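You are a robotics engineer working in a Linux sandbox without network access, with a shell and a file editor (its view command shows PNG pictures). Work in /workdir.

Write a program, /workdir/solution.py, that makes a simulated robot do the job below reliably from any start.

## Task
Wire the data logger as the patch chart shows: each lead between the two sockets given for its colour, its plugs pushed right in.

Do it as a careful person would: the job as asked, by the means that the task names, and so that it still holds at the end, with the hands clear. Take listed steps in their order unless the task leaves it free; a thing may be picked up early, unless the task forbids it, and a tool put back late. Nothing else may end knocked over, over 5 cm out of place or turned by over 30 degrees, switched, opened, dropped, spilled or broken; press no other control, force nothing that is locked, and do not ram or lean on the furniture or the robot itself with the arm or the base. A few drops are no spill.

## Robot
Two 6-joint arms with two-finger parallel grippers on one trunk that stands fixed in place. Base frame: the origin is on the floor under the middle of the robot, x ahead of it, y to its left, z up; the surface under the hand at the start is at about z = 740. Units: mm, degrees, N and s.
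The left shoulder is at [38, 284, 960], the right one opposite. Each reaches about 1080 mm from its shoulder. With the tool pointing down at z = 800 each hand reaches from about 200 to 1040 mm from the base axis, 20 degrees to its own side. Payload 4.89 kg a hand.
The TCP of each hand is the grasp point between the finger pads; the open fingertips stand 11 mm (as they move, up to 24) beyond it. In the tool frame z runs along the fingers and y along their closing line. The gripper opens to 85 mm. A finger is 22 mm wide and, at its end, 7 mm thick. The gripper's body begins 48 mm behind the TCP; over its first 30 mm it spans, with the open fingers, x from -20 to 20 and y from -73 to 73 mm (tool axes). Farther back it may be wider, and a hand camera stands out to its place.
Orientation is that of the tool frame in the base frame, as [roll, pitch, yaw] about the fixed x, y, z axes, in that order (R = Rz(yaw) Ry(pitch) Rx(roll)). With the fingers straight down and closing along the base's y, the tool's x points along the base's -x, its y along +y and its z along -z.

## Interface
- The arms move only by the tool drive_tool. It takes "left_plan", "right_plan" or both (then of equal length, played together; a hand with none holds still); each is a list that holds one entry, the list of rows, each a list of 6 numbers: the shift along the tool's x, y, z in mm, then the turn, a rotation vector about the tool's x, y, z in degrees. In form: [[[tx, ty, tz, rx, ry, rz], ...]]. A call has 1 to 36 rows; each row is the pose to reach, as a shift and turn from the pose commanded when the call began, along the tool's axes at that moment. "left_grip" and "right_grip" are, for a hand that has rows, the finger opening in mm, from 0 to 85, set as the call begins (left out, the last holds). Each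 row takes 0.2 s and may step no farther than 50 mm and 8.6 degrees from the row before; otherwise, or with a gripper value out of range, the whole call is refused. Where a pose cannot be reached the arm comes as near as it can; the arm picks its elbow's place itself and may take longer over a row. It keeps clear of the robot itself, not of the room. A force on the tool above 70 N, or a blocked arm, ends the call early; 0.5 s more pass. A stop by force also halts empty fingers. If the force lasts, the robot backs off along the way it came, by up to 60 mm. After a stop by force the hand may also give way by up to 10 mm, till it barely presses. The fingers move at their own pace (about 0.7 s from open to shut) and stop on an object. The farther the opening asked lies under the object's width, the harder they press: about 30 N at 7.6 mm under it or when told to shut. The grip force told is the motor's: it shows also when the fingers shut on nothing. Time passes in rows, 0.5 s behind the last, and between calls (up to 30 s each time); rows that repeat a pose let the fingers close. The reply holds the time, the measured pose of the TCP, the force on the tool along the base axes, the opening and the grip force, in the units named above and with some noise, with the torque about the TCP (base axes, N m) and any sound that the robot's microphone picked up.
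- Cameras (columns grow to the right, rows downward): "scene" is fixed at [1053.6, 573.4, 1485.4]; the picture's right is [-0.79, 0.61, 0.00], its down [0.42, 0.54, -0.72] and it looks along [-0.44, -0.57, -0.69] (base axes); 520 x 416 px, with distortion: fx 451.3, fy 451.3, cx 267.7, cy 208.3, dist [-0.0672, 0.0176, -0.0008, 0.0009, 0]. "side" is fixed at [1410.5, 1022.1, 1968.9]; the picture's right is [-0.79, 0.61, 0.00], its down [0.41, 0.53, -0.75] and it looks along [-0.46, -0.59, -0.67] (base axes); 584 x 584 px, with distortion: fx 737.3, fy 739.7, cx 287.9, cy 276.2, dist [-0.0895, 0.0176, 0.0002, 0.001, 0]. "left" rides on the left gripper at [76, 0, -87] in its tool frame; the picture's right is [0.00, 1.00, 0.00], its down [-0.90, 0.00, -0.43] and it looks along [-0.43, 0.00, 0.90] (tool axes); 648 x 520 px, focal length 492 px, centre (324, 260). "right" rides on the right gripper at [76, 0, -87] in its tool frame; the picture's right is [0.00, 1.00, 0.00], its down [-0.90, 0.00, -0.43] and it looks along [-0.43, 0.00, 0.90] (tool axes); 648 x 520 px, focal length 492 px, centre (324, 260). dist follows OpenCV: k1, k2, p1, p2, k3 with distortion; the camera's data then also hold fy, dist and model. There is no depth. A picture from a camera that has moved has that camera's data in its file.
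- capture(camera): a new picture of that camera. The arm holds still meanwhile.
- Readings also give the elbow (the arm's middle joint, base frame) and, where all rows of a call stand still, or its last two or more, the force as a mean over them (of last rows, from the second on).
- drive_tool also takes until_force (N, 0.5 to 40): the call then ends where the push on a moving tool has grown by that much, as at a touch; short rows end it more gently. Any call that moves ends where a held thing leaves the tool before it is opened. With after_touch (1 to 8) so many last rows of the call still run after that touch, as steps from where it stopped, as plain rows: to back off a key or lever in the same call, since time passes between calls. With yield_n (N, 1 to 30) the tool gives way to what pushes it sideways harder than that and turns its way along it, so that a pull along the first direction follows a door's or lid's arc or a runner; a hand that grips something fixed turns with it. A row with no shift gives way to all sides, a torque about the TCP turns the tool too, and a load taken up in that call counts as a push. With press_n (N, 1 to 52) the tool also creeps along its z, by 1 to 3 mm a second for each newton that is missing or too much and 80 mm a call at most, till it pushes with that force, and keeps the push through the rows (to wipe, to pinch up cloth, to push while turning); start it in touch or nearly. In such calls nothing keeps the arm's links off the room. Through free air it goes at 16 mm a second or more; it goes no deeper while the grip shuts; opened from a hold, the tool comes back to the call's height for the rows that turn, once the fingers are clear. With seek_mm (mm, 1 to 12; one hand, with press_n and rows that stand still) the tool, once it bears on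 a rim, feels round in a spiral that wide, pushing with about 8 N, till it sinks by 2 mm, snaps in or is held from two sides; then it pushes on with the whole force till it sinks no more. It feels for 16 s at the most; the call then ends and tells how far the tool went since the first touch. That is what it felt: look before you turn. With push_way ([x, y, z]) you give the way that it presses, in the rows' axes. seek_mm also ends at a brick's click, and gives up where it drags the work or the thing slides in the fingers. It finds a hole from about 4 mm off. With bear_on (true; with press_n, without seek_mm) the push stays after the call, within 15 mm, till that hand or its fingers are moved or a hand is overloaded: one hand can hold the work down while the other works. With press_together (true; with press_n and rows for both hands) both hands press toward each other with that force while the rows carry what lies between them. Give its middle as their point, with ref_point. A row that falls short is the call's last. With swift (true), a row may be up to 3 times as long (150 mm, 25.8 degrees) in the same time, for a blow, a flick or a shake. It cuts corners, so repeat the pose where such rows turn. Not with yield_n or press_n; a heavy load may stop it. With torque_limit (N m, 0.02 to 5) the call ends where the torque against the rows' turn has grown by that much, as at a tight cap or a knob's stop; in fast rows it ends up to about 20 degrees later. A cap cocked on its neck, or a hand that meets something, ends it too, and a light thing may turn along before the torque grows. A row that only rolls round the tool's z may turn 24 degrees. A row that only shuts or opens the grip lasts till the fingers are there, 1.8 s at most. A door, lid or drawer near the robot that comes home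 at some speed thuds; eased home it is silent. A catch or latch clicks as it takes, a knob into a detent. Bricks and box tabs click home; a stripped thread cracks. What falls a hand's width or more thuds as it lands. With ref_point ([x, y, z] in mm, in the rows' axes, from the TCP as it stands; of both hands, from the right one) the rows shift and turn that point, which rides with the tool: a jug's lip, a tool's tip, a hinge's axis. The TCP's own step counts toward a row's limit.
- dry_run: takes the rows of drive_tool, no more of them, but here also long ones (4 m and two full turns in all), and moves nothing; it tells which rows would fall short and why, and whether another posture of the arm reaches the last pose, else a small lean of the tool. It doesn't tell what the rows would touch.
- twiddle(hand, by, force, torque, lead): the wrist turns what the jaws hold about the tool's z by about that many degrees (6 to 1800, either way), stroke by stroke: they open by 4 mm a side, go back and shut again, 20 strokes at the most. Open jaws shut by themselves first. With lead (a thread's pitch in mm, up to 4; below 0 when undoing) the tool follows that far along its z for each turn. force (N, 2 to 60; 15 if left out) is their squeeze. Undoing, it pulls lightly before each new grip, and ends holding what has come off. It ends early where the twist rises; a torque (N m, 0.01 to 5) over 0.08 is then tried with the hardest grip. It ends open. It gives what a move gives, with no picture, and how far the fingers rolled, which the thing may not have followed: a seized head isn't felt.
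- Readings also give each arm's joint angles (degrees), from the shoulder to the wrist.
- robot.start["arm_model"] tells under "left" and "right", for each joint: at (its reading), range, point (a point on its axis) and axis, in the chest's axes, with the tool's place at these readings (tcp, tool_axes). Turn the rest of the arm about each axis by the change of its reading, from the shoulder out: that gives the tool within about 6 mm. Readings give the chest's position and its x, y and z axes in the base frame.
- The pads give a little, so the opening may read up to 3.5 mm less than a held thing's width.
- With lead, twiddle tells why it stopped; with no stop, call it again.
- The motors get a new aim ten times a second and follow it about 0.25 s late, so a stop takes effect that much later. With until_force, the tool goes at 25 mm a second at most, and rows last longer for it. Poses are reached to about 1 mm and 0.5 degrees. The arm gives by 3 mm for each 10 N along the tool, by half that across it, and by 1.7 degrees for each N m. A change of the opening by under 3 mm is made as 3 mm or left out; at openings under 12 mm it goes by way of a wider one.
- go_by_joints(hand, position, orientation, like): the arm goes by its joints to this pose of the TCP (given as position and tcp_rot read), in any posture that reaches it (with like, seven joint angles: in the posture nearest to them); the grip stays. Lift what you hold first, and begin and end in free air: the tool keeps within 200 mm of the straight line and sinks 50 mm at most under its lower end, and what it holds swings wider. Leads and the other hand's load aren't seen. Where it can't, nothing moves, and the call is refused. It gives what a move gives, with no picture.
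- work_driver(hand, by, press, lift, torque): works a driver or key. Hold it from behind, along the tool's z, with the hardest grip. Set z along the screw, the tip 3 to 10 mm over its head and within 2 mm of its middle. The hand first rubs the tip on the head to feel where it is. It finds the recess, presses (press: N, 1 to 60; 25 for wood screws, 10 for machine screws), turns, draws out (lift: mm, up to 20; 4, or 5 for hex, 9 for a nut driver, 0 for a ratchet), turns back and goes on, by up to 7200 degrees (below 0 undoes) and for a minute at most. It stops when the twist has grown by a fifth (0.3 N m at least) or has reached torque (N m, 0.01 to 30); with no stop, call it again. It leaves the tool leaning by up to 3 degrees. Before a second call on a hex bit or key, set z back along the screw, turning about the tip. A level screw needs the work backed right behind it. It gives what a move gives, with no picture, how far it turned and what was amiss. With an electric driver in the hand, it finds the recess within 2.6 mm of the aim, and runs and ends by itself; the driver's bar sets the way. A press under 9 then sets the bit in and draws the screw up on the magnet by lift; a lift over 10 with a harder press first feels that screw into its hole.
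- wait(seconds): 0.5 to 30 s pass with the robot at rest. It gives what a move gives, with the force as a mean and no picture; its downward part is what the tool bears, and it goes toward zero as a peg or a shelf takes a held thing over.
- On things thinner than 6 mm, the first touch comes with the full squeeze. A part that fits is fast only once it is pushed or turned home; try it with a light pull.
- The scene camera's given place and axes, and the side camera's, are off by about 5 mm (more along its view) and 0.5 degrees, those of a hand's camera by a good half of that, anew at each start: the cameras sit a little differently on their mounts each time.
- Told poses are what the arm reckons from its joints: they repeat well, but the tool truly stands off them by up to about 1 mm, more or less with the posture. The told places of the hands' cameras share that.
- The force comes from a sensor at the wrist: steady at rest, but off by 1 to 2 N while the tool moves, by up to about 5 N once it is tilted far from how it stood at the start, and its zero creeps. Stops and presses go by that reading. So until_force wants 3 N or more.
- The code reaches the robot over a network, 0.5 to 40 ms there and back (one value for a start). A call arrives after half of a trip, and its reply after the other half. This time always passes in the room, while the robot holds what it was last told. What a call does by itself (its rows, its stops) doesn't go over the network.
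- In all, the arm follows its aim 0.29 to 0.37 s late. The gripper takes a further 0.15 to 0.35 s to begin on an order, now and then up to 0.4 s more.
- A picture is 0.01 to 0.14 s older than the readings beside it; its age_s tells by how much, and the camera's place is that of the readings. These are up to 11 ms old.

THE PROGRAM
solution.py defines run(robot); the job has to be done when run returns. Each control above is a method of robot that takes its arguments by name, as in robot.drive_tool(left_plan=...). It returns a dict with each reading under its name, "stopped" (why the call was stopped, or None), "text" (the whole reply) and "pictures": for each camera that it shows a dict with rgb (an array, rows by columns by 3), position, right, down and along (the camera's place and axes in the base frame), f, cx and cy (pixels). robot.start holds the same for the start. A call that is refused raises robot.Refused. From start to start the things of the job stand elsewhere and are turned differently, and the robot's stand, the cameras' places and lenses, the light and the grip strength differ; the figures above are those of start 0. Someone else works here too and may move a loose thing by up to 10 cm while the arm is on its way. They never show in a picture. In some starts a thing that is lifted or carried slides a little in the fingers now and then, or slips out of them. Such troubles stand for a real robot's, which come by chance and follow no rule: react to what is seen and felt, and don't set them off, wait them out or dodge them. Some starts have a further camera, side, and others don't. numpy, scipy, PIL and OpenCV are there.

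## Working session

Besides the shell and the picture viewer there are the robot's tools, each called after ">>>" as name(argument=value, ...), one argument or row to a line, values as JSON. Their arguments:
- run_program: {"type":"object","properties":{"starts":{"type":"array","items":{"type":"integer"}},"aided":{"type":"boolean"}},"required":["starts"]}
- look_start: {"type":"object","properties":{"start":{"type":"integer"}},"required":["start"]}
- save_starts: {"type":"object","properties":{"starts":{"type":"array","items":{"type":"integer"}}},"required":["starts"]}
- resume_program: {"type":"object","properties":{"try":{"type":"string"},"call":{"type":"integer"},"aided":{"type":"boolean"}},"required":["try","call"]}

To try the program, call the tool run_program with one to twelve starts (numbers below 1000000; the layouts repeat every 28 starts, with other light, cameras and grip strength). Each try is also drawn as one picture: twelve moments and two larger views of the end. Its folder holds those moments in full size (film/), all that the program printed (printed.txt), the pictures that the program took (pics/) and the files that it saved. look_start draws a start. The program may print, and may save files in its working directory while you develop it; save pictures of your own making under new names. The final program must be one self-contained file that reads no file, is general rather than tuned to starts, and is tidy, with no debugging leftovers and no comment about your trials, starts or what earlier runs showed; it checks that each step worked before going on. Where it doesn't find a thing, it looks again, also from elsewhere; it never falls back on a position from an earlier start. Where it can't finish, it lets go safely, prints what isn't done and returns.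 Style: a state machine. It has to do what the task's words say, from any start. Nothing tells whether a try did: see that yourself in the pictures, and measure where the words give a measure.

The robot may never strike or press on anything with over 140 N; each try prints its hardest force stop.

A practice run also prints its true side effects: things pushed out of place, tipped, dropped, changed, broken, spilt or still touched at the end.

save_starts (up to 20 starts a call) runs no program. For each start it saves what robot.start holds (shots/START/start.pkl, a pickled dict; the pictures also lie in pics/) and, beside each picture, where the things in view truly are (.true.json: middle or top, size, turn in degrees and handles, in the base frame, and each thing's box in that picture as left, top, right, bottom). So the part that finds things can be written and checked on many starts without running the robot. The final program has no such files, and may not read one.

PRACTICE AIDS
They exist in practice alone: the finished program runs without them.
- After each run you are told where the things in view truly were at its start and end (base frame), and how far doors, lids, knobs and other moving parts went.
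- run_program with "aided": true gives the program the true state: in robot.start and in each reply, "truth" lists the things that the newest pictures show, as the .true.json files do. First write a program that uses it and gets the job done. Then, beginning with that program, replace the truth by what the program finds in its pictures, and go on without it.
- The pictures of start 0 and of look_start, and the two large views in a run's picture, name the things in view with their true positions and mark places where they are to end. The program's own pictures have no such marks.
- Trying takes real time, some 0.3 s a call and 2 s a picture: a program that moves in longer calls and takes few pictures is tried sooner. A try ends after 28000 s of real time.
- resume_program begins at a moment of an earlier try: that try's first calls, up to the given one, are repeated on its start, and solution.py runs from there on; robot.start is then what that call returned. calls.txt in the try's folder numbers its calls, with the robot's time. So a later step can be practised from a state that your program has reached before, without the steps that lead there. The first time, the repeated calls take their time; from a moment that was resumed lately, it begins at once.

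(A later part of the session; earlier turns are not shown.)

```bash
cd /workdir && cat src/a_head.py src/b_view.py src/c_row.py
```

```text
"""Wires the data logger as its patch chart shows.

A hand camera finds the row of sockets and reads the chart by comparing its words with the labels on the boxes.
Then plug after plug is looked for, gripped, measured in the hand, pushed home and checked.
Lengths are in mm, angles in degrees, forces in N; vectors are in the base frame unless their name says otherwise.
"""
import itertools
from collections import Counter
from dataclasses import dataclass, replace
from functools import cache, cached_property

import cv2
import numpy as np
from scipy.optimize import least_squares, linear_sum_assignment
from scipy.spatial.transform import Rotation

UP = np.array([0.0, 0.0, 1.0])
BENCH_Z = 740.0

# The boxes: sockets from left to right as one faces them, the logger's channels, and the sources from the ends inward.
SOCKET_STEPS = np.cumsum([0, 42, 42, 42, 76, 42, 42, 42, 42, 42, 42, 77, 42, 42], dtype=float)
CHANNELS = range(4, 11)
SOURCES = (0, 1, 2, 3, 13, 12, 11)
SOCKET_HEIGHT, BOX_HEIGHT, BOX_DEPTH, BOX_END = 32.0, 64.0, 50.0, 34.0
RING_RADIUS, HOLE_RADIUS = 9.0, 3.5

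# The chart: a drawn lead's length, the step from one to the next, and in these units the card with its stand.
CHART_UNITS = np.array([194.0, 35.0, 0.0])
CHART_CORNERS = np.array([(-0.64, -1.85, 0.0), (1.55, 8.7, 0.0)])

# A plug, along its axis from the front of its body: the pin ahead, the square body and the dark boot behind.
PIN, PIN_RADIUS = 30.0, 3.0
BODY, BODY_HALF, BODY_ROUND = 30.0, 7.0, 3.0
BOOT_END, BOOT_RADII = 40.0, (4.5, 2.8)
CORD, CORD_RADIUS = 340.0, 2.0
HUES = {"red": 0, "orange": 24, "yellow": 52, "green": 135, "blue": 218, "purple": 274}
COLOURS = (*HUES, "grey")

# An arm: the left shoulder from the chest, and the links from there to the TCP.
SHOULDER = np.array([60.0, 420.0, 0.0])
UPPER_ARM, FOREARM, WRIST_OFFSET, WRIST_LINK, TOOL_LENGTH = 425.0, 392.2, 133.3, 99.7, 242.0
LINK_RADIUS = 72.0

# The hand: its camera's place, and the picture's right, down and way ahead as columns, in the tool's axes.
CAMERA_PLACE = np.array([76.5, 0.0, -86.8])
CAMERA_AXES = np.array([[0.0, -0.903, -0.43], [1.0, 0.0, 0.0], [0.0, -0.43, 0.903]])
CAMERA_TILT = 25.5

# The work: the last look over a plug, the pin's tip at the look before a socket, the opening that lets a plug go.
HOVER, AIM_OUT, AIM_UP, RELEASE = 65.0, 35.0, 22.0, 21.0
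TRAVEL_HEIGHT = 115.0

# Out from the boxes: how far the loop of a plugged-in lead reaches, and how far out a plug may be laid.
LOOP_REACH, OUTMOST = 160.0, 275.0

# The gap that counts as pushed right in, and how often a lead is taken up before it is given up.
HOME_GAP, MOST_ATTEMPTS = 0.9, 30


def fingertip(opening):
    """How far the fingertips stand beyond the TCP."""
    return float(np.interp(opening, (0, 14, 28, 45, 65, 85), (24.0, 24.0, 23.5, 22.0, 18.0, 11.0)))


# ---------------------------------------------------------------- geometry

def unit(vector):
    vector = np.asarray(vector, float)
    return vector / np.maximum(np.linalg.norm(vector, axis=-1, keepdims=True), 1e-9)


def length(vector):
    return float(np.linalg.norm(vector))


def turn(axis, degrees):
    return Rotation.from_rotvec(unit(axis) * degrees, degrees=True).as_matrix()


def angle_between(first, second):
    """The angle between two orientations."""
    return float(np.degrees(Rotation.from_matrix(first.T @ second).magnitude()))


def heading(vector):
    return float(np.degrees(np.arctan2(vector[1], vector[0])))


def direction(degrees):
    """The level unit vector of a heading."""
    radians = np.radians(degrees)
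    return np.stack([np.cos(radians), np.sin(radians), 0 * radians], axis=-1)


def wrap(degrees):
    return (degrees + 180.0) % 360.0 - 180.0


def level_axes(forward):
    """Columns: the given direction, its left and its up."""
    forward = unit(forward)
    left = unit(np.cross(UP, forward))
    return np.stack([forward, left, np.cross(forward, left)], axis=-1)


def tool_axes(forward, pitch, roll=0.0):
    """Fingers down and closing across `forward`, camera ahead; then pitched forward and rolled about `forward`."""
    axes = level_axes(forward)
    return axes @ turn([1, 0, 0], roll) @ turn([0, 1, 0], -pitch) @ np.diag([1.0, -1.0, -1.0])


# ---------------------------------------------------------------- pictures

class View:
    """A hand camera's picture. `mount` corrects the told place: a shift and a turn in the camera's own axes."""

    def __init__(self, picture, mount=np.zeros(6), opening=85.0):
        self.rgb, self.opening = np.asarray(picture["rgb"], np.float32), opening
        self.focus, self.centre = picture["f"], np.array([picture["cx"], picture["cy"]]) - 0.5
        self.told_position = np.asarray(picture["position"], float)
        self.told_axes = Rotation.from_matrix(
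            np.column_stack([picture["right"], picture["down"], picture["along"]])).as_matrix()
        self.remount(mount)

    def remount(self, mount):
        self.position = self.told_position + self.told_axes @ mount[:3]
        self.axes = self.told_axes @ Rotation.from_rotvec(mount[3:], degrees=True).as_matrix()

    def project(self, points):
        local = (points - self.position) @ self.axes
        return self.centre + self.focus * local[..., :2] / np.maximum(local[..., 2:], 1.0)

    def shows(self, points, margin=2):
        pixels = self.project(points)
        return np.all((pixels >= margin) & (pixels < np.array(self.rgb.shape[1::-1]) - 1 - margin), axis=-1)

    def hides(self, points):
        """Whether the hand's own fingers stand before points."""
        tool = self.told_axes @ CAMERA_AXES.T
        eye, rays = CAMERA_PLACE + (self.position - self.told_position) @ tool, (points - self.position) @ tool
        hidden = np.zeros(points.shape[:-1], bool)
        for x in np.linspace(-12, 12, 7):
            _, y, z = np.moveaxis(eye + rays * (x - eye[0]) / np.minimum(rays[..., :1], -1e-6), -1, 0)
            back, aside = fingertip(self.opening) - z, np.abs(y) - self.opening / 2
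            hidden |= (back > 0) & (aside > -1) & (aside < 13 + np.maximum(0.6 * back, 2.5 * (back - 35)))
        return hidden

    def rays(self, pixels):
        flat = (np.asarray(pixels, float) - self.centre) / self.focus
        return np.concatenate([flat, np.ones_like(flat[..., :1])], axis=-1) @ self.axes.T

    def on_level(self, pixels, z):
        rays = self.rays(pixels)
        return self.position + rays * (z - self.position[2]) / np.minimum(rays[..., 2:], -1e-3)

    def sample(self, image, points):
        """The image's values at points in space."""
        return sample(image, self.project(points))

    @cached_property
    def tones(self):
        """The colours on a scale where an edge is as strong in the shade as in the light."""
        return np.log(cv2.GaussianBlur(self.rgb, (0, 0), 0.8) + 30.0)

    @cached_property
    def edges(self):
        """For each pixel, how clearly an edge passes, as a vector at twice the angle of its normal."""
        dx, dy = (cv2.Sobel(self.tones, cv2.CV_32F, *order, scale=1 / 8) for order in ((1, 0), (0, 1)))
        xx, yy, xy = (dx * dx).sum(axis=2), (dy * dy).sum(axis=2), (dx * dy).sum(axis=2)
        return cv2.GaussianBlur(np.dstack([xx - yy, 2 * xy]) / (xx + yy + 0.04 ** 2)[..., None], (0, 0), 1.0)

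    @cached_property
    def balanced(self):
        """The colours without the cast, which shows on the grey things that fill most of a picture."""
        pixels = self.rgb[::4, ::4].reshape(-1, 3)
        pale = pixels[(pixels.min(axis=1) > np.maximum(40, 0.75 * pixels.max(axis=1))) & (pixels.max(axis=1) < 250)]
        cast = np.median(pale / pale.mean(axis=1, keepdims=True), axis=0) if len(pale) > 500 else np.ones(3)
        smooth = cv2.GaussianBlur(self.rgb, (0, 0), 0.6)
        return (smooth / (1 + (cast - 1) * np.clip((255 - smooth.min(axis=2, keepdims=True)) / 15, 0, 1))).astype("f4")

    @cached_property
    def light(self):
        return self.tones.max(axis=2)

    @cached_property
    def vivid(self):
        """From 0 where a pixel is grey to 1 where it has a strong colour."""
        top = self.balanced.max(axis=2)
        spread = (top - self.balanced.min(axis=2)) / np.interp(top, (0, 235, 255), (25, 260, 170)).astype("f4")
        return np.clip((spread - 0.12) / 0.18, 0, 1)

    @cached_property
    def nearest_hue(self):
        hue = cv2.cvtColor(self.balanced, cv2.COLOR_RGB2HSV)[..., :1]
        return np.abs(wrap(hue - np.array(list(HUES.values()), np.float32))).argmin(axis=2)

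    def painted(self, colour):
        """From 0 to 1, how surely a pixel has this colour; none is surely grey."""
        return self.vivid * (self.nearest_hue == COLOURS.index(colour))

    def foreign(self, colour):
        """From 0 to 1, how surely a pixel has another lead's colour; a highlight shifts the hue and doesn't count."""
        return (self.vivid - self.painted(colour)) * (self.rgb.min(axis=2) < 150)

    @cached_property
    def glare(self):
        """1 where the picture is too bright to show anything."""
        return cv2.GaussianBlur((self.rgb.min(axis=2) > 235).astype(np.float32), (0, 0), 1.0) ** 3


def sample(image, pixels):
    flat = pixels.reshape(-1, 2).astype(np.float32)
    count = len(flat)
    flat = np.resize(flat, (-(-count // 1024), 1024, 2))
    values = cv2.remap(image, flat, None, cv2.INTER_LINEAR, borderMode=cv2.BORDER_REPLICATE)
    return values.reshape(-1, *image.shape[2:])[:count].reshape(*pixels.shape[:-1], *image.shape[2:])


def grid(origin, across, down, columns, rows):
    """Points of a plane, as an array of rows by columns."""
    return origin + np.multiply.outer(rows, down)[:, None] + np.multiply.outer(columns, across)[None]


def peak_shift(before, peak, after):
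    """Where a parabola through three values has its top, from the middle one."""
    return np.clip(0.5 * (before - after) / np.minimum(before - 2 * peak + after, -1e-9), -1, 1)


# ---------------------------------------------------------------- the row of sockets

@dataclass
class Row:
    """The first socket's middle, and the heading of the way into the sockets."""
    first: np.ndarray
    yaw: float

    @property
    def inward(self):
        return direction(self.yaw)

    @property
    def rightward(self):
        return np.cross(self.inward, UP)

    @property
    def sockets(self):
        return self.first + np.outer(SOCKET_STEPS, self.rightward)

    @property
    def bench(self):
        return self.first[2] - SOCKET_HEIGHT

    def point(self, along, out, height):
        """A place given along the row, out from its front and over the bench."""
        return self.first + along * self.rightward - out * self.inward + (height - SOCKET_HEIGHT) * UP

    def along(self, points):
        return (points - self.first) @ self.rightward

    def out(self, points):
        return (self.first - points) @ self.inward

    def distance(self, points):
        """How far points lie from the block that the boxes make together."""
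        local = np.stack([self.along(points), self.out(points), points[..., 2] - self.bench], axis=-1)
        nearest = np.clip(local, (-BOX_END, -BOX_DEPTH, 0), (SOCKET_STEPS[-1] + BOX_END, 0, BOX_HEIGHT))
        return np.linalg.norm(local - nearest, axis=-1)

    def hides(self, points, eye):
        """Whether the boxes stand between the eye and points."""
        rays = (eye - points) / (eye[2] - points[..., 2:])
        return np.any([self.distance(points + rays * rise) < 2 for rise in range(0, 64, 8)], axis=0)


def ring_spots(view):
    """Pixels at the middle of light ovals with a dark hole."""
    grey = cv2.GaussianBlur(view.rgb.mean(axis=2), (0, 0), 0.6)
    spots = []
    for level in np.geomspace(30, 220, 16):
        outlines, tree = cv2.findContours((grey > level).astype(np.uint8), cv2.RETR_CCOMP, cv2.CHAIN_APPROX_NONE)
        for outline, (_, _, child, _) in zip(outlines, tree[0] if outlines else []):
            if child < 0 or tree[0][child][0] >= 0 or not 16 < len(outline) < 300:
                continue
            middle, (short, long), _ = cv2.fitEllipse(outline)
            area, hole = cv2.contourArea(outline), outlines[child][:, 0]
            if (abs(area / (np.pi * short * long / 4 + 1) - 1) < 0.08 and long < 2.5 * short
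                    and cv2.contourArea(hole) < 0.45 * area and length(hole.mean(axis=0) - middle) < 0.12 * long
                    and all(length(spot - middle) > 4 for spot in spots)):
                spots.append(np.array(middle))
    return np.reshape(spots, (-1, 2))


def find_row(view):
    """The row that explains most rings in a picture, or None where too few fit."""
    spots = view.on_level(ring_spots(view), BENCH_Z + SOCKET_HEIGHT)
    best, most = None, 8
    for first, second in itertools.permutations(spots, 2):
        span = length(second - first)
        if (second - first) @ view.axes[:, 0] < 0 or not 110 < span < 140:
            continue
        for start in SOCKET_STEPS:
            places = first + np.outer(SOCKET_STEPS - start, second - first) / 126.0
            gaps = np.linalg.norm(places[:, None] - spots, axis=2)
            found = gaps.min(axis=1) < 6
            if found.sum() > most:
                best, most = (SOCKET_STEPS[found], spots[gaps.argmin(axis=1)[found]]), found.sum()
    if best is None:
        return None
    way, first = np.polyfit(*best, 1)
    return Row(view.position + (first - view.position) / length(way), heading(np.cross(UP, way)))


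def measure_rings(view, row, reach=6.0):
    """For each socket whose ring shows within `reach` of where the row has it: the pixel of its middle."""
    step, half = 0.25, RING_RADIUS + 2
    radii = np.hypot(*np.meshgrid(*[np.arange(-half, half + step / 2, step)] * 2))
    pattern = cv2.GaussianBlur(((radii < RING_RADIUS) & (radii > HOLE_RADIUS)).astype(np.float32), (0, 0), 2)
    offsets = np.arange(-half - reach, half + reach + step / 2, step)
    grey, found = view.rgb.mean(axis=2), {}
    for index, socket in enumerate(row.sockets):
        facing = unit(socket - view.position) @ row.inward
        if facing < 0.2 or not view.shows(grid(socket, row.rightward, UP, [-half, half], [-half, half])).all():
            continue
        patch = view.sample(grey, grid(socket, row.rightward, -UP, offsets, offsets))
        fit = cv2.matchTemplate(patch, pattern, cv2.TM_CCOEFF_NORMED)
        down, across = np.unravel_index(fit.argmax(), fit.shape)
        if fit.max() > 0.8 and 0 < min(down, across) and max(down, across) < len(fit) - 1:
            shift = np.array([across + peak_shift(*fit[down, across - 1:across + 2]),
                              down + peak_shift(*fit[down - 1:down + 2, across])]) * step - reach
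            found[index] = view.project(socket + shift[0] * row.rightward - shift[1] * UP)
    return found


def fit_row(sightings, row, mount, free_row=True):
    """Fits the row and the camera's mount to the rings seen in several pictures; each may be a little misplaced."""
    def unpack(values):
        return (Row(values[:3], values[3]) if free_row else row), values[4:10], values[10:].reshape(-1, 6)

    def misfit(values):
        trial, trial_mount, slips = unpack(values)
        errors = [trial_mount / [5, 5, 7, 0.6, 0.6, 0.6], (slips / [0.4, 0.4, 0.4, 0.05, 0.05, 0.05]).ravel()]
        for (view, rings), slip in zip(sightings, slips):
            view.remount(trial_mount + slip)
            errors.append((view.project(trial.sockets[list(rings)]) - list(rings.values())).ravel() / 0.25)
        return np.concatenate(errors)

    start = np.concatenate([row.first, [row.yaw], mount, np.zeros(6 * len(sightings))])
    row, mount, _ = unpack(least_squares(misfit, start, loss="soft_l1", f_scale=2.0, max_nfev=30).x)
    for view, _ in sightings:
        view.remount(mount)
    return row, mount


def row_nearby(view, row):
    """The row as this picture has it, which takes out the small error of the arm's posture."""
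    rings = measure_rings(view, row, 4.0)
    if not rings:
        return row

    def misfit(shift):
        errors = view.project(row.sockets[list(rings)] + shift) - list(rings.values())
        return np.concatenate([errors.ravel() / 0.8, shift / [1.5, 1.0, 0.8]])

    return Row(row.first + least_squares(misfit, np.zeros(3), loss="soft_l1", f_scale=2.0).x, row.yaw)
```

```bash
cd /workdir && cat src/d_chart.py src/e_plug.py
```

```text
# ---------------------------------------------------------------- the chart

def colour_bars(view, colour):
    """The left and right ends of long, thin, nearly level patches of a colour."""
    mask = (view.painted(colour) > 0.7).astype(np.uint8)
    mask = cv2.morphologyEx(mask, cv2.MORPH_OPEN, np.ones((2, 5), np.uint8), anchor=(2, 0))
    count, labels, sizes, _ = cv2.connectedComponentsWithStats(mask)
    bars = []
    for label in range(1, count):
        if sizes[label, cv2.CC_STAT_WIDTH] > 70:
            pixels = np.argwhere(labels == label)[:, ::-1]
            middle = pixels.mean(axis=0)
            spreads, ways = np.linalg.eigh(np.cov(pixels.T))
            way = ways[:, 1] * np.sign(ways[0, 1])
            if spreads[1] > 80 * spreads[0] and way[0] > 0.9:
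                bars.append(middle + np.outer(np.percentile((pixels - middle) @ way, (0.5, 99.5)), way))
    return bars


def on_chart(warp, across, down):
    """Pixels of a grid on the chart, where the drawn leads go across from 0 to 1 and lie one unit apart."""
    return cv2.perspectiveTransform(np.dstack(np.meshgrid(across, down)).astype(float), warp)


def find_chart(view):
    """The warp from the chart to the picture and each colour's line, or None."""
    def scatter(bars):
        return np.abs(np.diff(sorted(bars, key=lambda bar: bar[0, 1]), axis=0)[:, :, 0]).max()

    choices = list(itertools.product(*(colour_bars(view, colour)[:4] for colour in HUES)))
    if not choices:
        return None
    bars = np.array(min(choices, key=scatter))
    order = np.argsort(bars[:, :, 1].sum(axis=1))
    gaps = np.linalg.norm(np.diff(bars[order].mean(axis=1), axis=0), axis=1)
    lines = np.zeros(len(bars))
    lines[order] = np.cumsum([0, *np.round(gaps / np.median(gaps))])
    places = np.array([(end, line) for line in lines for end in (0, 1)], float)
    warp = cv2.findHomography(places, bars.reshape(-1, 2))[0]
    if warp is None or lines.max() > 6 or len(set(lines)) < len(lines):
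        return None
    if np.abs(cv2.perspectiveTransform(places[None], warp)[0] - bars.reshape(-1, 2)).max() > 4:
        return None

    def drawn(line):
        shade = sample(view.light, on_chart(warp, np.linspace(0.2, 0.8, 25), line + np.array([0.0, 0.3])))
        return np.percentile(shade[1] - shade[0], 20)

    grey = max(set(range(int(lines.max()) - 6, 7)) - set(lines), key=drawn)
    return warp, dict(zip(COLOURS, [*lines, grey]))


class Card:
    """Where the chart stands."""

    def __init__(self, view, warp):
        across, down = np.linspace(0, 1, 3), np.linspace(0, 6, 3)
        pixels = (on_chart(warp, across, down).reshape(-1, 2) - view.centre) / view.focus
        flat = grid(np.zeros(3), *np.diag(CHART_UNITS)[:2], across, down).reshape(-1, 3)
        _, swing, shift = cv2.solvePnP(flat, pixels, np.eye(3), None)
        self.origin, self.axes = view.position + view.axes @ shift.ravel(), view.axes @ cv2.Rodrigues(swing)[0]

    def distance(self, points):
        local = (points - self.origin) @ self.axes
        return np.linalg.norm(local - np.clip(local, *CHART_CORNERS * CHART_UNITS), axis=-1)


def lettering(ink):
    """The writing in the middle of a patch, cut out and brought to one size."""
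    ink = cv2.GaussianBlur(ink.astype(np.float32), (0, 0), 1.0)
    ink = ink - cv2.morphologyEx(ink, cv2.MORPH_OPEN, np.ones((31, 31), np.uint8))
    _, _, boxes, _ = cv2.connectedComponentsWithStats((ink > 0.45 * np.percentile(ink, 98)).astype(np.uint8))
    left, top, width, height, _ = boxes[1:].T
    letters = ((height > 0.25 * len(ink)) & (top > 0) & (top + height < len(ink))
               & (left > 0) & (left + width < ink.shape[1]))
    if not letters.any():
        return np.zeros((32, 128), np.float32)
    rows = slice(int(np.median(top[letters])), int(np.median((top + height)[letters])))
    columns = slice(left[letters].min(), (left + width)[letters].max())
    return cv2.GaussianBlur(cv2.resize(ink[rows, columns], (128, 32), interpolation=cv2.INTER_AREA), (0, 0), 1.2)


def socket_labels(views, row):
    """The writing over each socket from the picture that shows it best, or None where one is in no picture."""
    labels = []
    for socket in row.sockets:
        patch = grid(socket + 29 * UP, row.rightward, -UP, np.arange(-21, 21, 0.25), np.arange(0, 19, 0.25))
        corners = patch[::15, ::33].reshape(-1, 3)
        clear = [view for view in views if view.shows(corners).all() and not view.hides(corners).any()]
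        if not clear:
            return None
        view = max(clear, key=lambda view: (socket - view.position) @ row.inward / length(socket - view.position) ** 2)
        labels.append(lettering(view.sample(view.rgb.mean(axis=2), patch)))
    return labels


def match_words(words, labels, first_column):
    """For each word the label that it equals, or None where the reading is in doubt."""
    def alike(word, label):
        padded = cv2.copyMakeBorder(word[:, first_column:], 2, 2, 4, 4, cv2.BORDER_REPLICATE)
        return cv2.matchTemplate(padded, label[:, first_column:], cv2.TM_CCOEFF_NORMED).max()

    scores = np.array([[alike(word, label) for label in labels] for word in words])
    lines, chosen = linear_sum_assignment(-scores)
    own = scores[lines, chosen]
    swapped = scores[:, chosen] + scores[:, chosen].T - own - own[:, None]
    sure = np.sort(own)[1] > 0.55 and swapped[~np.eye(len(own), dtype=bool)].max() < -0.12
    return chosen if sure else None


def read_chart(view, warp, lines, labels):
    """For each socket the colour that belongs in it, or None."""
    wiring = {}
    for sockets, across, first_column in ((SOURCES, (-0.62, -0.01), 0), (CHANNELS, (1.01, 1.5), 88)):
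        words = []
        for line in lines.values():
            pixels = on_chart(warp, np.arange(*across, 1 / 300), line + np.arange(-0.7, 0.5, 1 / 55))
            words.append(lettering(-sample(view.rgb.mean(axis=2), pixels)))
        chosen = match_words(words, [labels[socket] for socket in sockets], first_column)
        if chosen is None:
            return None
        wiring.update({sockets[label]: colour for label, colour in zip(chosen, lines)})
    return wiring


# ---------------------------------------------------------------- plugs in pictures

@dataclass
class Plug:
    """The middle of the body's front, and the plug's axes: along the pin, to the left and up. Both may be stacks."""
    front: np.ndarray
    axes: np.ndarray
    colour: str = None

    @property
    def forward(self):
        return self.axes[..., 0]

    def at(self, along):
        return self.front + along * self.forward

    def place(self, points):
        """Points given in the plug's own axes, in the base frame."""
        return self.front[..., None, :] + points @ np.swapaxes(self.axes, -1, -2)

    def moved(self, steps):
        """Shifted along its own axes and turned about the middle of its body."""
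        axes = self.axes @ Rotation.from_rotvec(steps[..., 3:], degrees=True).as_matrix()
        return Plug(self.at(-BODY / 2) + steps[..., :3] @ self.axes.T + BODY / 2 * axes[..., 0], axes, self.colour)

    def pick(self, index):
        return Plug(self.front[index], self.axes[index], self.colour)

    def over(self, points, margin):
        """Whether points lie in the plug or under it."""
        along, left, up = np.moveaxis((points - self.front) @ self.axes, -1, 0)
        half = margin + np.where((along < margin) & (along > -BODY - margin), BODY_HALF, PIN_RADIUS + 0.5)
        return (along < PIN + margin) & (along > -BOOT_END - margin) & (np.abs(left) < half) & (up < half)


def grazing(eye, circles, side):
    """In a cross-section made of circles (x, y, radius): where the eye's ray grazes one side, and the normal there."""
    circles = np.array(circles, float)
    normals = side * unit((circles[:, :2] - eye[..., None, :])[..., ::-1] * [-1, 1])
    points = circles[:, :2] + circles[:, 2:] * normals
    outermost = ((points - circles[:, :2].mean(axis=0)) * normals).sum(axis=-1).argmax(axis=-1)[..., None, None]
    return (np.take_along_axis(values, outermost, axis=-2)[..., 0, :] for values in (points, normals))


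def outline(plug, view):
    """Pixels on the plug's silhouette, and the outward normals there: body, then boot, then pin."""
    eye = np.einsum("...i,...ij->...j", view.position - plug.front, plug.axes)
    core, points, normals, tangents = BODY_HALF - BODY_ROUND, [], [], []

    def add(axis, places, point, normal):
        for place in places:
            points.append(np.insert(point, axis, place, axis=-1))
            normals.append(np.insert(normal, axis, 0.0, axis=-1))
            tangents.append(np.eye(3)[axis])

    section = [(y, z, BODY_ROUND) for y in (core, -core) for z in (core, -core)]
    profile = [(-BODY_ROUND, core, BODY_ROUND), (BODY_ROUND - BODY, core, BODY_ROUND),
               (0, PIN_RADIUS - 0.3, 0), (-BODY, BOOT_RADII[0] - 0.3, 0)]
    for side in (1, -1):
        add(0, np.linspace(-4, 4 - BODY, 6), *grazing(eye[..., 1:], section, side))
    for side in (1, -1):
        add(1, (-2.4, -0.8, 0.8, 2.4), *grazing(eye[..., ::2], profile, side))
    across = unit(eye[..., :0:-1] * [-1, 1])
    for side, share in itertools.product((1, -1), (0.35, 0.6, 0.85)):
        add(0, [-BODY - share * (BOOT_END - BODY)], side * across * np.interp(share, (0, 1), BOOT_RADII), side * across)
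    ahead = np.broadcast_to([1.0, 0.0], across.shape)
    add(1, (-0.7, 0.7), ahead * -BOOT_END + [0, CORD_RADIUS], -ahead)
    for side in (1, -1):
        add(0, np.linspace(11, PIN - 3, 5), side * across * PIN_RADIUS, side * across)
    add(1, (-0.6, 0.6), ahead * PIN + np.sign(PIN - eye[..., :1]) * [0, PIN_RADIUS - 1], ahead)

    points, normals = np.stack(points, axis=-2), np.stack(normals, axis=-2)
    pixels = view.project(plug.place(points))
    across = unit((view.project(plug.place(points + tangents)) - pixels)[..., ::-1] * [-1, 1])
    outward = ((view.project(plug.place(points + normals)) - pixels) * across).sum(axis=-1, keepdims=True)
    return pixels, across * np.sign(outward)


BODY_SIDES, BODY_EDGE, BOOT_EDGE, PIN_EDGE = slice(0, 12), slice(0, 20), slice(20, 28), slice(28, 40)


def likeness(plug, view):
    """About 1 for a plug that shows well: edges along the outline, a body that stands out, a dark boot, a bare pin."""
    pixels, normals = outline(plug, view)
    doubled = np.stack([normals[..., 0] ** 2 - normals[..., 1] ** 2, 2 * normals.prod(axis=-1)], axis=-1)
    glaring = sample(view.glare, pixels)
    edges = ((sample(view.edges, pixels) * doubled).sum(axis=-1) + 0.3 * glaring).mean(axis=-1)

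    step = 1.3 * normals * view.focus / np.linalg.norm(plug.front - view.position, axis=-1)[..., None, None]
    inside, outside = (pixels - step)[..., BODY_EDGE, :], (pixels + step)[..., BODY_EDGE, :]
    coloured = sample(view.vivid, inside) - 0.5 * sample(view.vivid, outside) + 0.3 * glaring[..., BODY_EDGE]
    body = plug.place(np.array([(x, y, 5.5) for x in (-4, -11, -19, -26) for y in (-4.0, 0, 4.0)]))
    top = np.median(view.sample(view.light, body), axis=-1)
    lighter = np.clip((top[..., None] - sample(view.light, outside) - 0.03) / 0.12, -1, 1).mean(axis=-1)
    grey = np.maximum(lighter, 0.6 * view.sample(view.glare, body).mean(axis=-1))
    grey -= 1.5 * view.sample(view.vivid, body).mean(axis=-1)

    boot = plug.place(np.array([(-34, 0, 3), (-36, 0, 2.5), (-38, 0, 2.5)]))
    contrast = top - np.median(view.sample(view.light, boot), axis=-1)
    dark = np.clip(contrast / 0.45, 0, 1) * np.clip(1.5 - view.sample(view.vivid, boot).min(axis=-1), 0, 1)
    painted = view.sample(view.vivid, plug.place(np.array([(x, 0, 1.5) for x in (9, 14, 19, 24)]))).mean(axis=-1)
    return edges + 0.4 * np.maximum(coloured.mean(axis=-1), 0.8 * grey) + 0.2 * dark - 0.15 * painted - 0.1


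def best_match(plug, view, *ranges):
    """Of all shifts and turns in these six ranges, the likest."""
    trials = plug.moved(np.array(list(itertools.product(*ranges)), float))
    return trials.pick(likeness(trials, view).argmax())


def colour_of(plug, view):
    """Judged where the body and the cord are neither shining nor too bright for the camera."""
    pixels, normals = outline(plug, view)
    scale = view.focus / length(plug.front - view.position)
    rim = pixels[BODY_EDGE, None] - normals[BODY_EDGE, None] * (scale * np.array([[0.3], [1.0], [1.8], [2.6]]))
    shown = sample(view.glare, rim).min(axis=1) < 0.5
    if np.sum(sample(view.vivid, rim).max(axis=1) > 0.5) <= 0.45 * shown.sum():
        return "grey"
    cord = view.project(plug.place(np.array([(x, y, 1.0) for x in (-42, -44, -46) for y in (-1, 0, 1)])))
    pixels = np.concatenate([rim.reshape(-1, 2), cord])
    hue, saturation, _ = cv2.cvtColor(sample(view.balanced, pixels)[None], cv2.COLOR_RGB2HSV)[0].T
    weights = saturation ** 2 * np.where(sample(view.rgb, pixels).max(axis=1) < 246, 1.0, 0.05)
    return max(HUES, key=lambda name: (weights * np.exp(-0.5 * (wrap(hue - HUES[name]) / 12) ** 2)).sum())


def edge_offsets(view, colour, pixels, normals, reach):
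    """How far out along each normal the plug's edge lies, and how far that can be trusted."""
    offsets = np.arange(-2 * reach, 2 * reach + 0.25, 0.5)
    profiles = sample(view.balanced, pixels[:, None] + normals[:, None] * offsets[:, None])
    profiles /= profiles.max(axis=(1, 2), keepdims=True) + 30
    if colour != "grey":
        profiles[BODY_SIDES] /= profiles[BODY_SIDES].max(axis=2, keepdims=True) + 0.15
    tint = np.full(3, 1 / 3) if colour == "grey" else np.cos(np.radians(HUES[colour] - np.array([0, 120, 240])))
    levels = profiles.mean(axis=2)
    levels[BODY_EDGE] = -np.maximum.accumulate((profiles[BODY_EDGE] @ tint)[:, ::-1], axis=1)[:, ::-1]
    slopes = levels[:, 2:] - levels[:, :-2]
    slopes[PIN_EDGE] = np.abs(slopes[PIN_EDGE])
    peaks = (slopes[:, 1:-1] >= slopes[:, :-2]) & (slopes[:, 1:-1] > np.maximum(slopes[:, 2:], 0))
    rating = peaks * slopes[:, 1:-1] * np.exp(-0.5 * (offsets[2:-2] / (0.7 * reach)) ** 2)
    lines, best = np.arange(len(pixels)), rating.argmax(axis=1)
    shift = peak_shift(slopes[lines, best], slopes[lines, best + 1], slopes[lines, best + 2])
    trust = rating[lines, best] / (rating[lines, best] + 0.03)
    trust[PIN_EDGE.start:-2] *= 0.3
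    trust[BOOT_EDGE.start:BOOT_EDGE.stop - 2] *= 0.6
    return offsets[best + 2] + 0.5 * shift, trust


def fit_plug(plug, views, spread, expected=None):
    """Draws the outline onto the pictures' edges. `spread` tells how far the plug may be from the expected one."""
    expected, spread = expected or plug, np.asarray(spread, float)
    for reach in (2.5, 2.0, 1.5, 1.2, 1.0):
        off = np.concatenate([(plug.at(-BODY / 2) - expected.at(-BODY / 2)) @ plug.axes,
                              Rotation.from_matrix(expected.axes.T @ plug.axes).as_rotvec(degrees=True)])
        slopes, gaps = [np.diag(1 / spread)], [-off / spread]
        for view in views:
            pixels, normals = outline(plug, view)
            scale = view.focus / length(plug.front - view.position)
            offsets, trust = edge_offsets(view, plug.colour, pixels, normals, max(2.0, reach * scale))
            trust = trust / np.hypot(0.5, offsets / reach ** 2)
            change = ((outline(plug.moved(0.1 * np.eye(6)), view)[0] - pixels) * normals).sum(axis=-1).T / 0.1
            slopes.append(change * trust[:, None])
            gaps.append(offsets * trust)
        plug = plug.moved(np.linalg.lstsq(np.concatenate(slopes), np.concatenate(gaps), rcond=None)[0])
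    return plug


def turned_round(plug, view):
    """The plug end for end where the picture rather shows that, else None. A grey cord can pass for a pin."""
    def rating(trial):
        points = np.array([[(x, y, 2.0) for y in np.arange(-4.5, 5)] for x in (-45, -43, -37, -34)])
        cord, boot = view.sample(view.light, trial.place(points)).reshape(2, 2, -1).mean(axis=1)
        step = cord[1:-1] - np.max([boot[:-2], boot[1:-1], boot[2:]], axis=0)
        return likeness(trial, view) + step.max()

    turned = plug.moved(np.array([0, 0, 0, 0, 0, 180.0]))
    turned = best_match(turned, view, (-4, -2, 0, 2, 4), (-1.5, 0, 1.5), [0], [0], [0], (-4, 0, 4))
    turned = fit_plug(turned, [view], (3, 3, 0.3, 0.1, 0.5, 8))
    return turned if rating(turned) > rating(plug) else None


def dark_spots(view, row):
    """Places on the bench that are dark over about a boot's size, the darkest first."""
    along, out = np.arange(-200.0, SOCKET_STEPS[-1] + 200), np.arange(-BOX_DEPTH, 340.0)
    points = grid(row.point(0, 0, BODY_HALF), row.rightward, -row.inward, along, out)
    light = view.sample(view.light, points)
    dip = cv2.GaussianBlur(light, (0, 0), 5.0) - cv2.GaussianBlur(light, (0, 0), 2.0)
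    closed = cv2.morphologyEx(light, cv2.MORPH_CLOSE, np.ones((15, 15), np.uint8)) - light
    spots = (dip == cv2.dilate(dip, np.ones((5, 5), np.uint8))) & (dip > 0.04) & (closed > 0.15)
    spots = points[spots][np.argsort(-dip[spots])]
    return spots[view.shows(spots, 4) & ~view.hides(spots) & ~row.hides(spots, view.position)][:150]


def in_sight(plug, view, row):
    """Whether the body and the boot show in the picture, with the pin outside the boxes."""
    points = plug.place(np.array([(8.0, 0, 0), (-BODY / 2, 0, 0), (3 - BOOT_END, 0, 0)]))
    free = view.shows(points, 20) & ~view.hides(points) & ~row.hides(points, view.position)
    return free.all(axis=-1) & (row.distance(plug.at(PIN - 4)) > 0)


def find_plugs(view, row):
    """The plugs that lie on the bench."""
    boots = dark_spots(view, row)
    if not len(boots):
        return []
    axes = level_axes(direction(np.arange(0, 360, 8)))
    trials = Plug(boots[:, None] + (BODY + 4.5) * axes[..., 0], np.broadcast_to(axes, (len(boots), *axes.shape)))
    rating, found = likeness(trials, view) * in_sight(trials, view, row), []
    for boot in np.argsort(-rating.max(axis=1))[:40]:
        plug = trials.pick((boot, rating[boot].argmax()))
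        plug = best_match(plug, view, (-4, -2, 0, 2, 4), (-3, -1.5, 0, 1.5, 3), [0], [0], [0], (-8, -4, 0, 4, 8))
        plug = fit_plug(replace(plug, colour=colour_of(plug, view)), [view], (3, 3, 0.3, 0.1, 0.5, 8))
        found.append((likeness(plug, view) * in_sight(plug, view, row), plug))
    plugs = []
    for rating, plug in sorted(found, key=lambda pair: -pair[0]):
        middle = plug.at(-BODY / 2)
        if rating > 0.58 and all(length(middle - other.at(-BODY / 2)) > 13 for other in plugs):
            plug = turned_round(plug, view) or plug
            if likeness(plug, view) > 0.7 - 0.1 * view.sample(view.glare, middle + BODY_HALF * UP):
                plugs.append(replace(plug, colour=colour_of(plug, view)))
    return plugs
```

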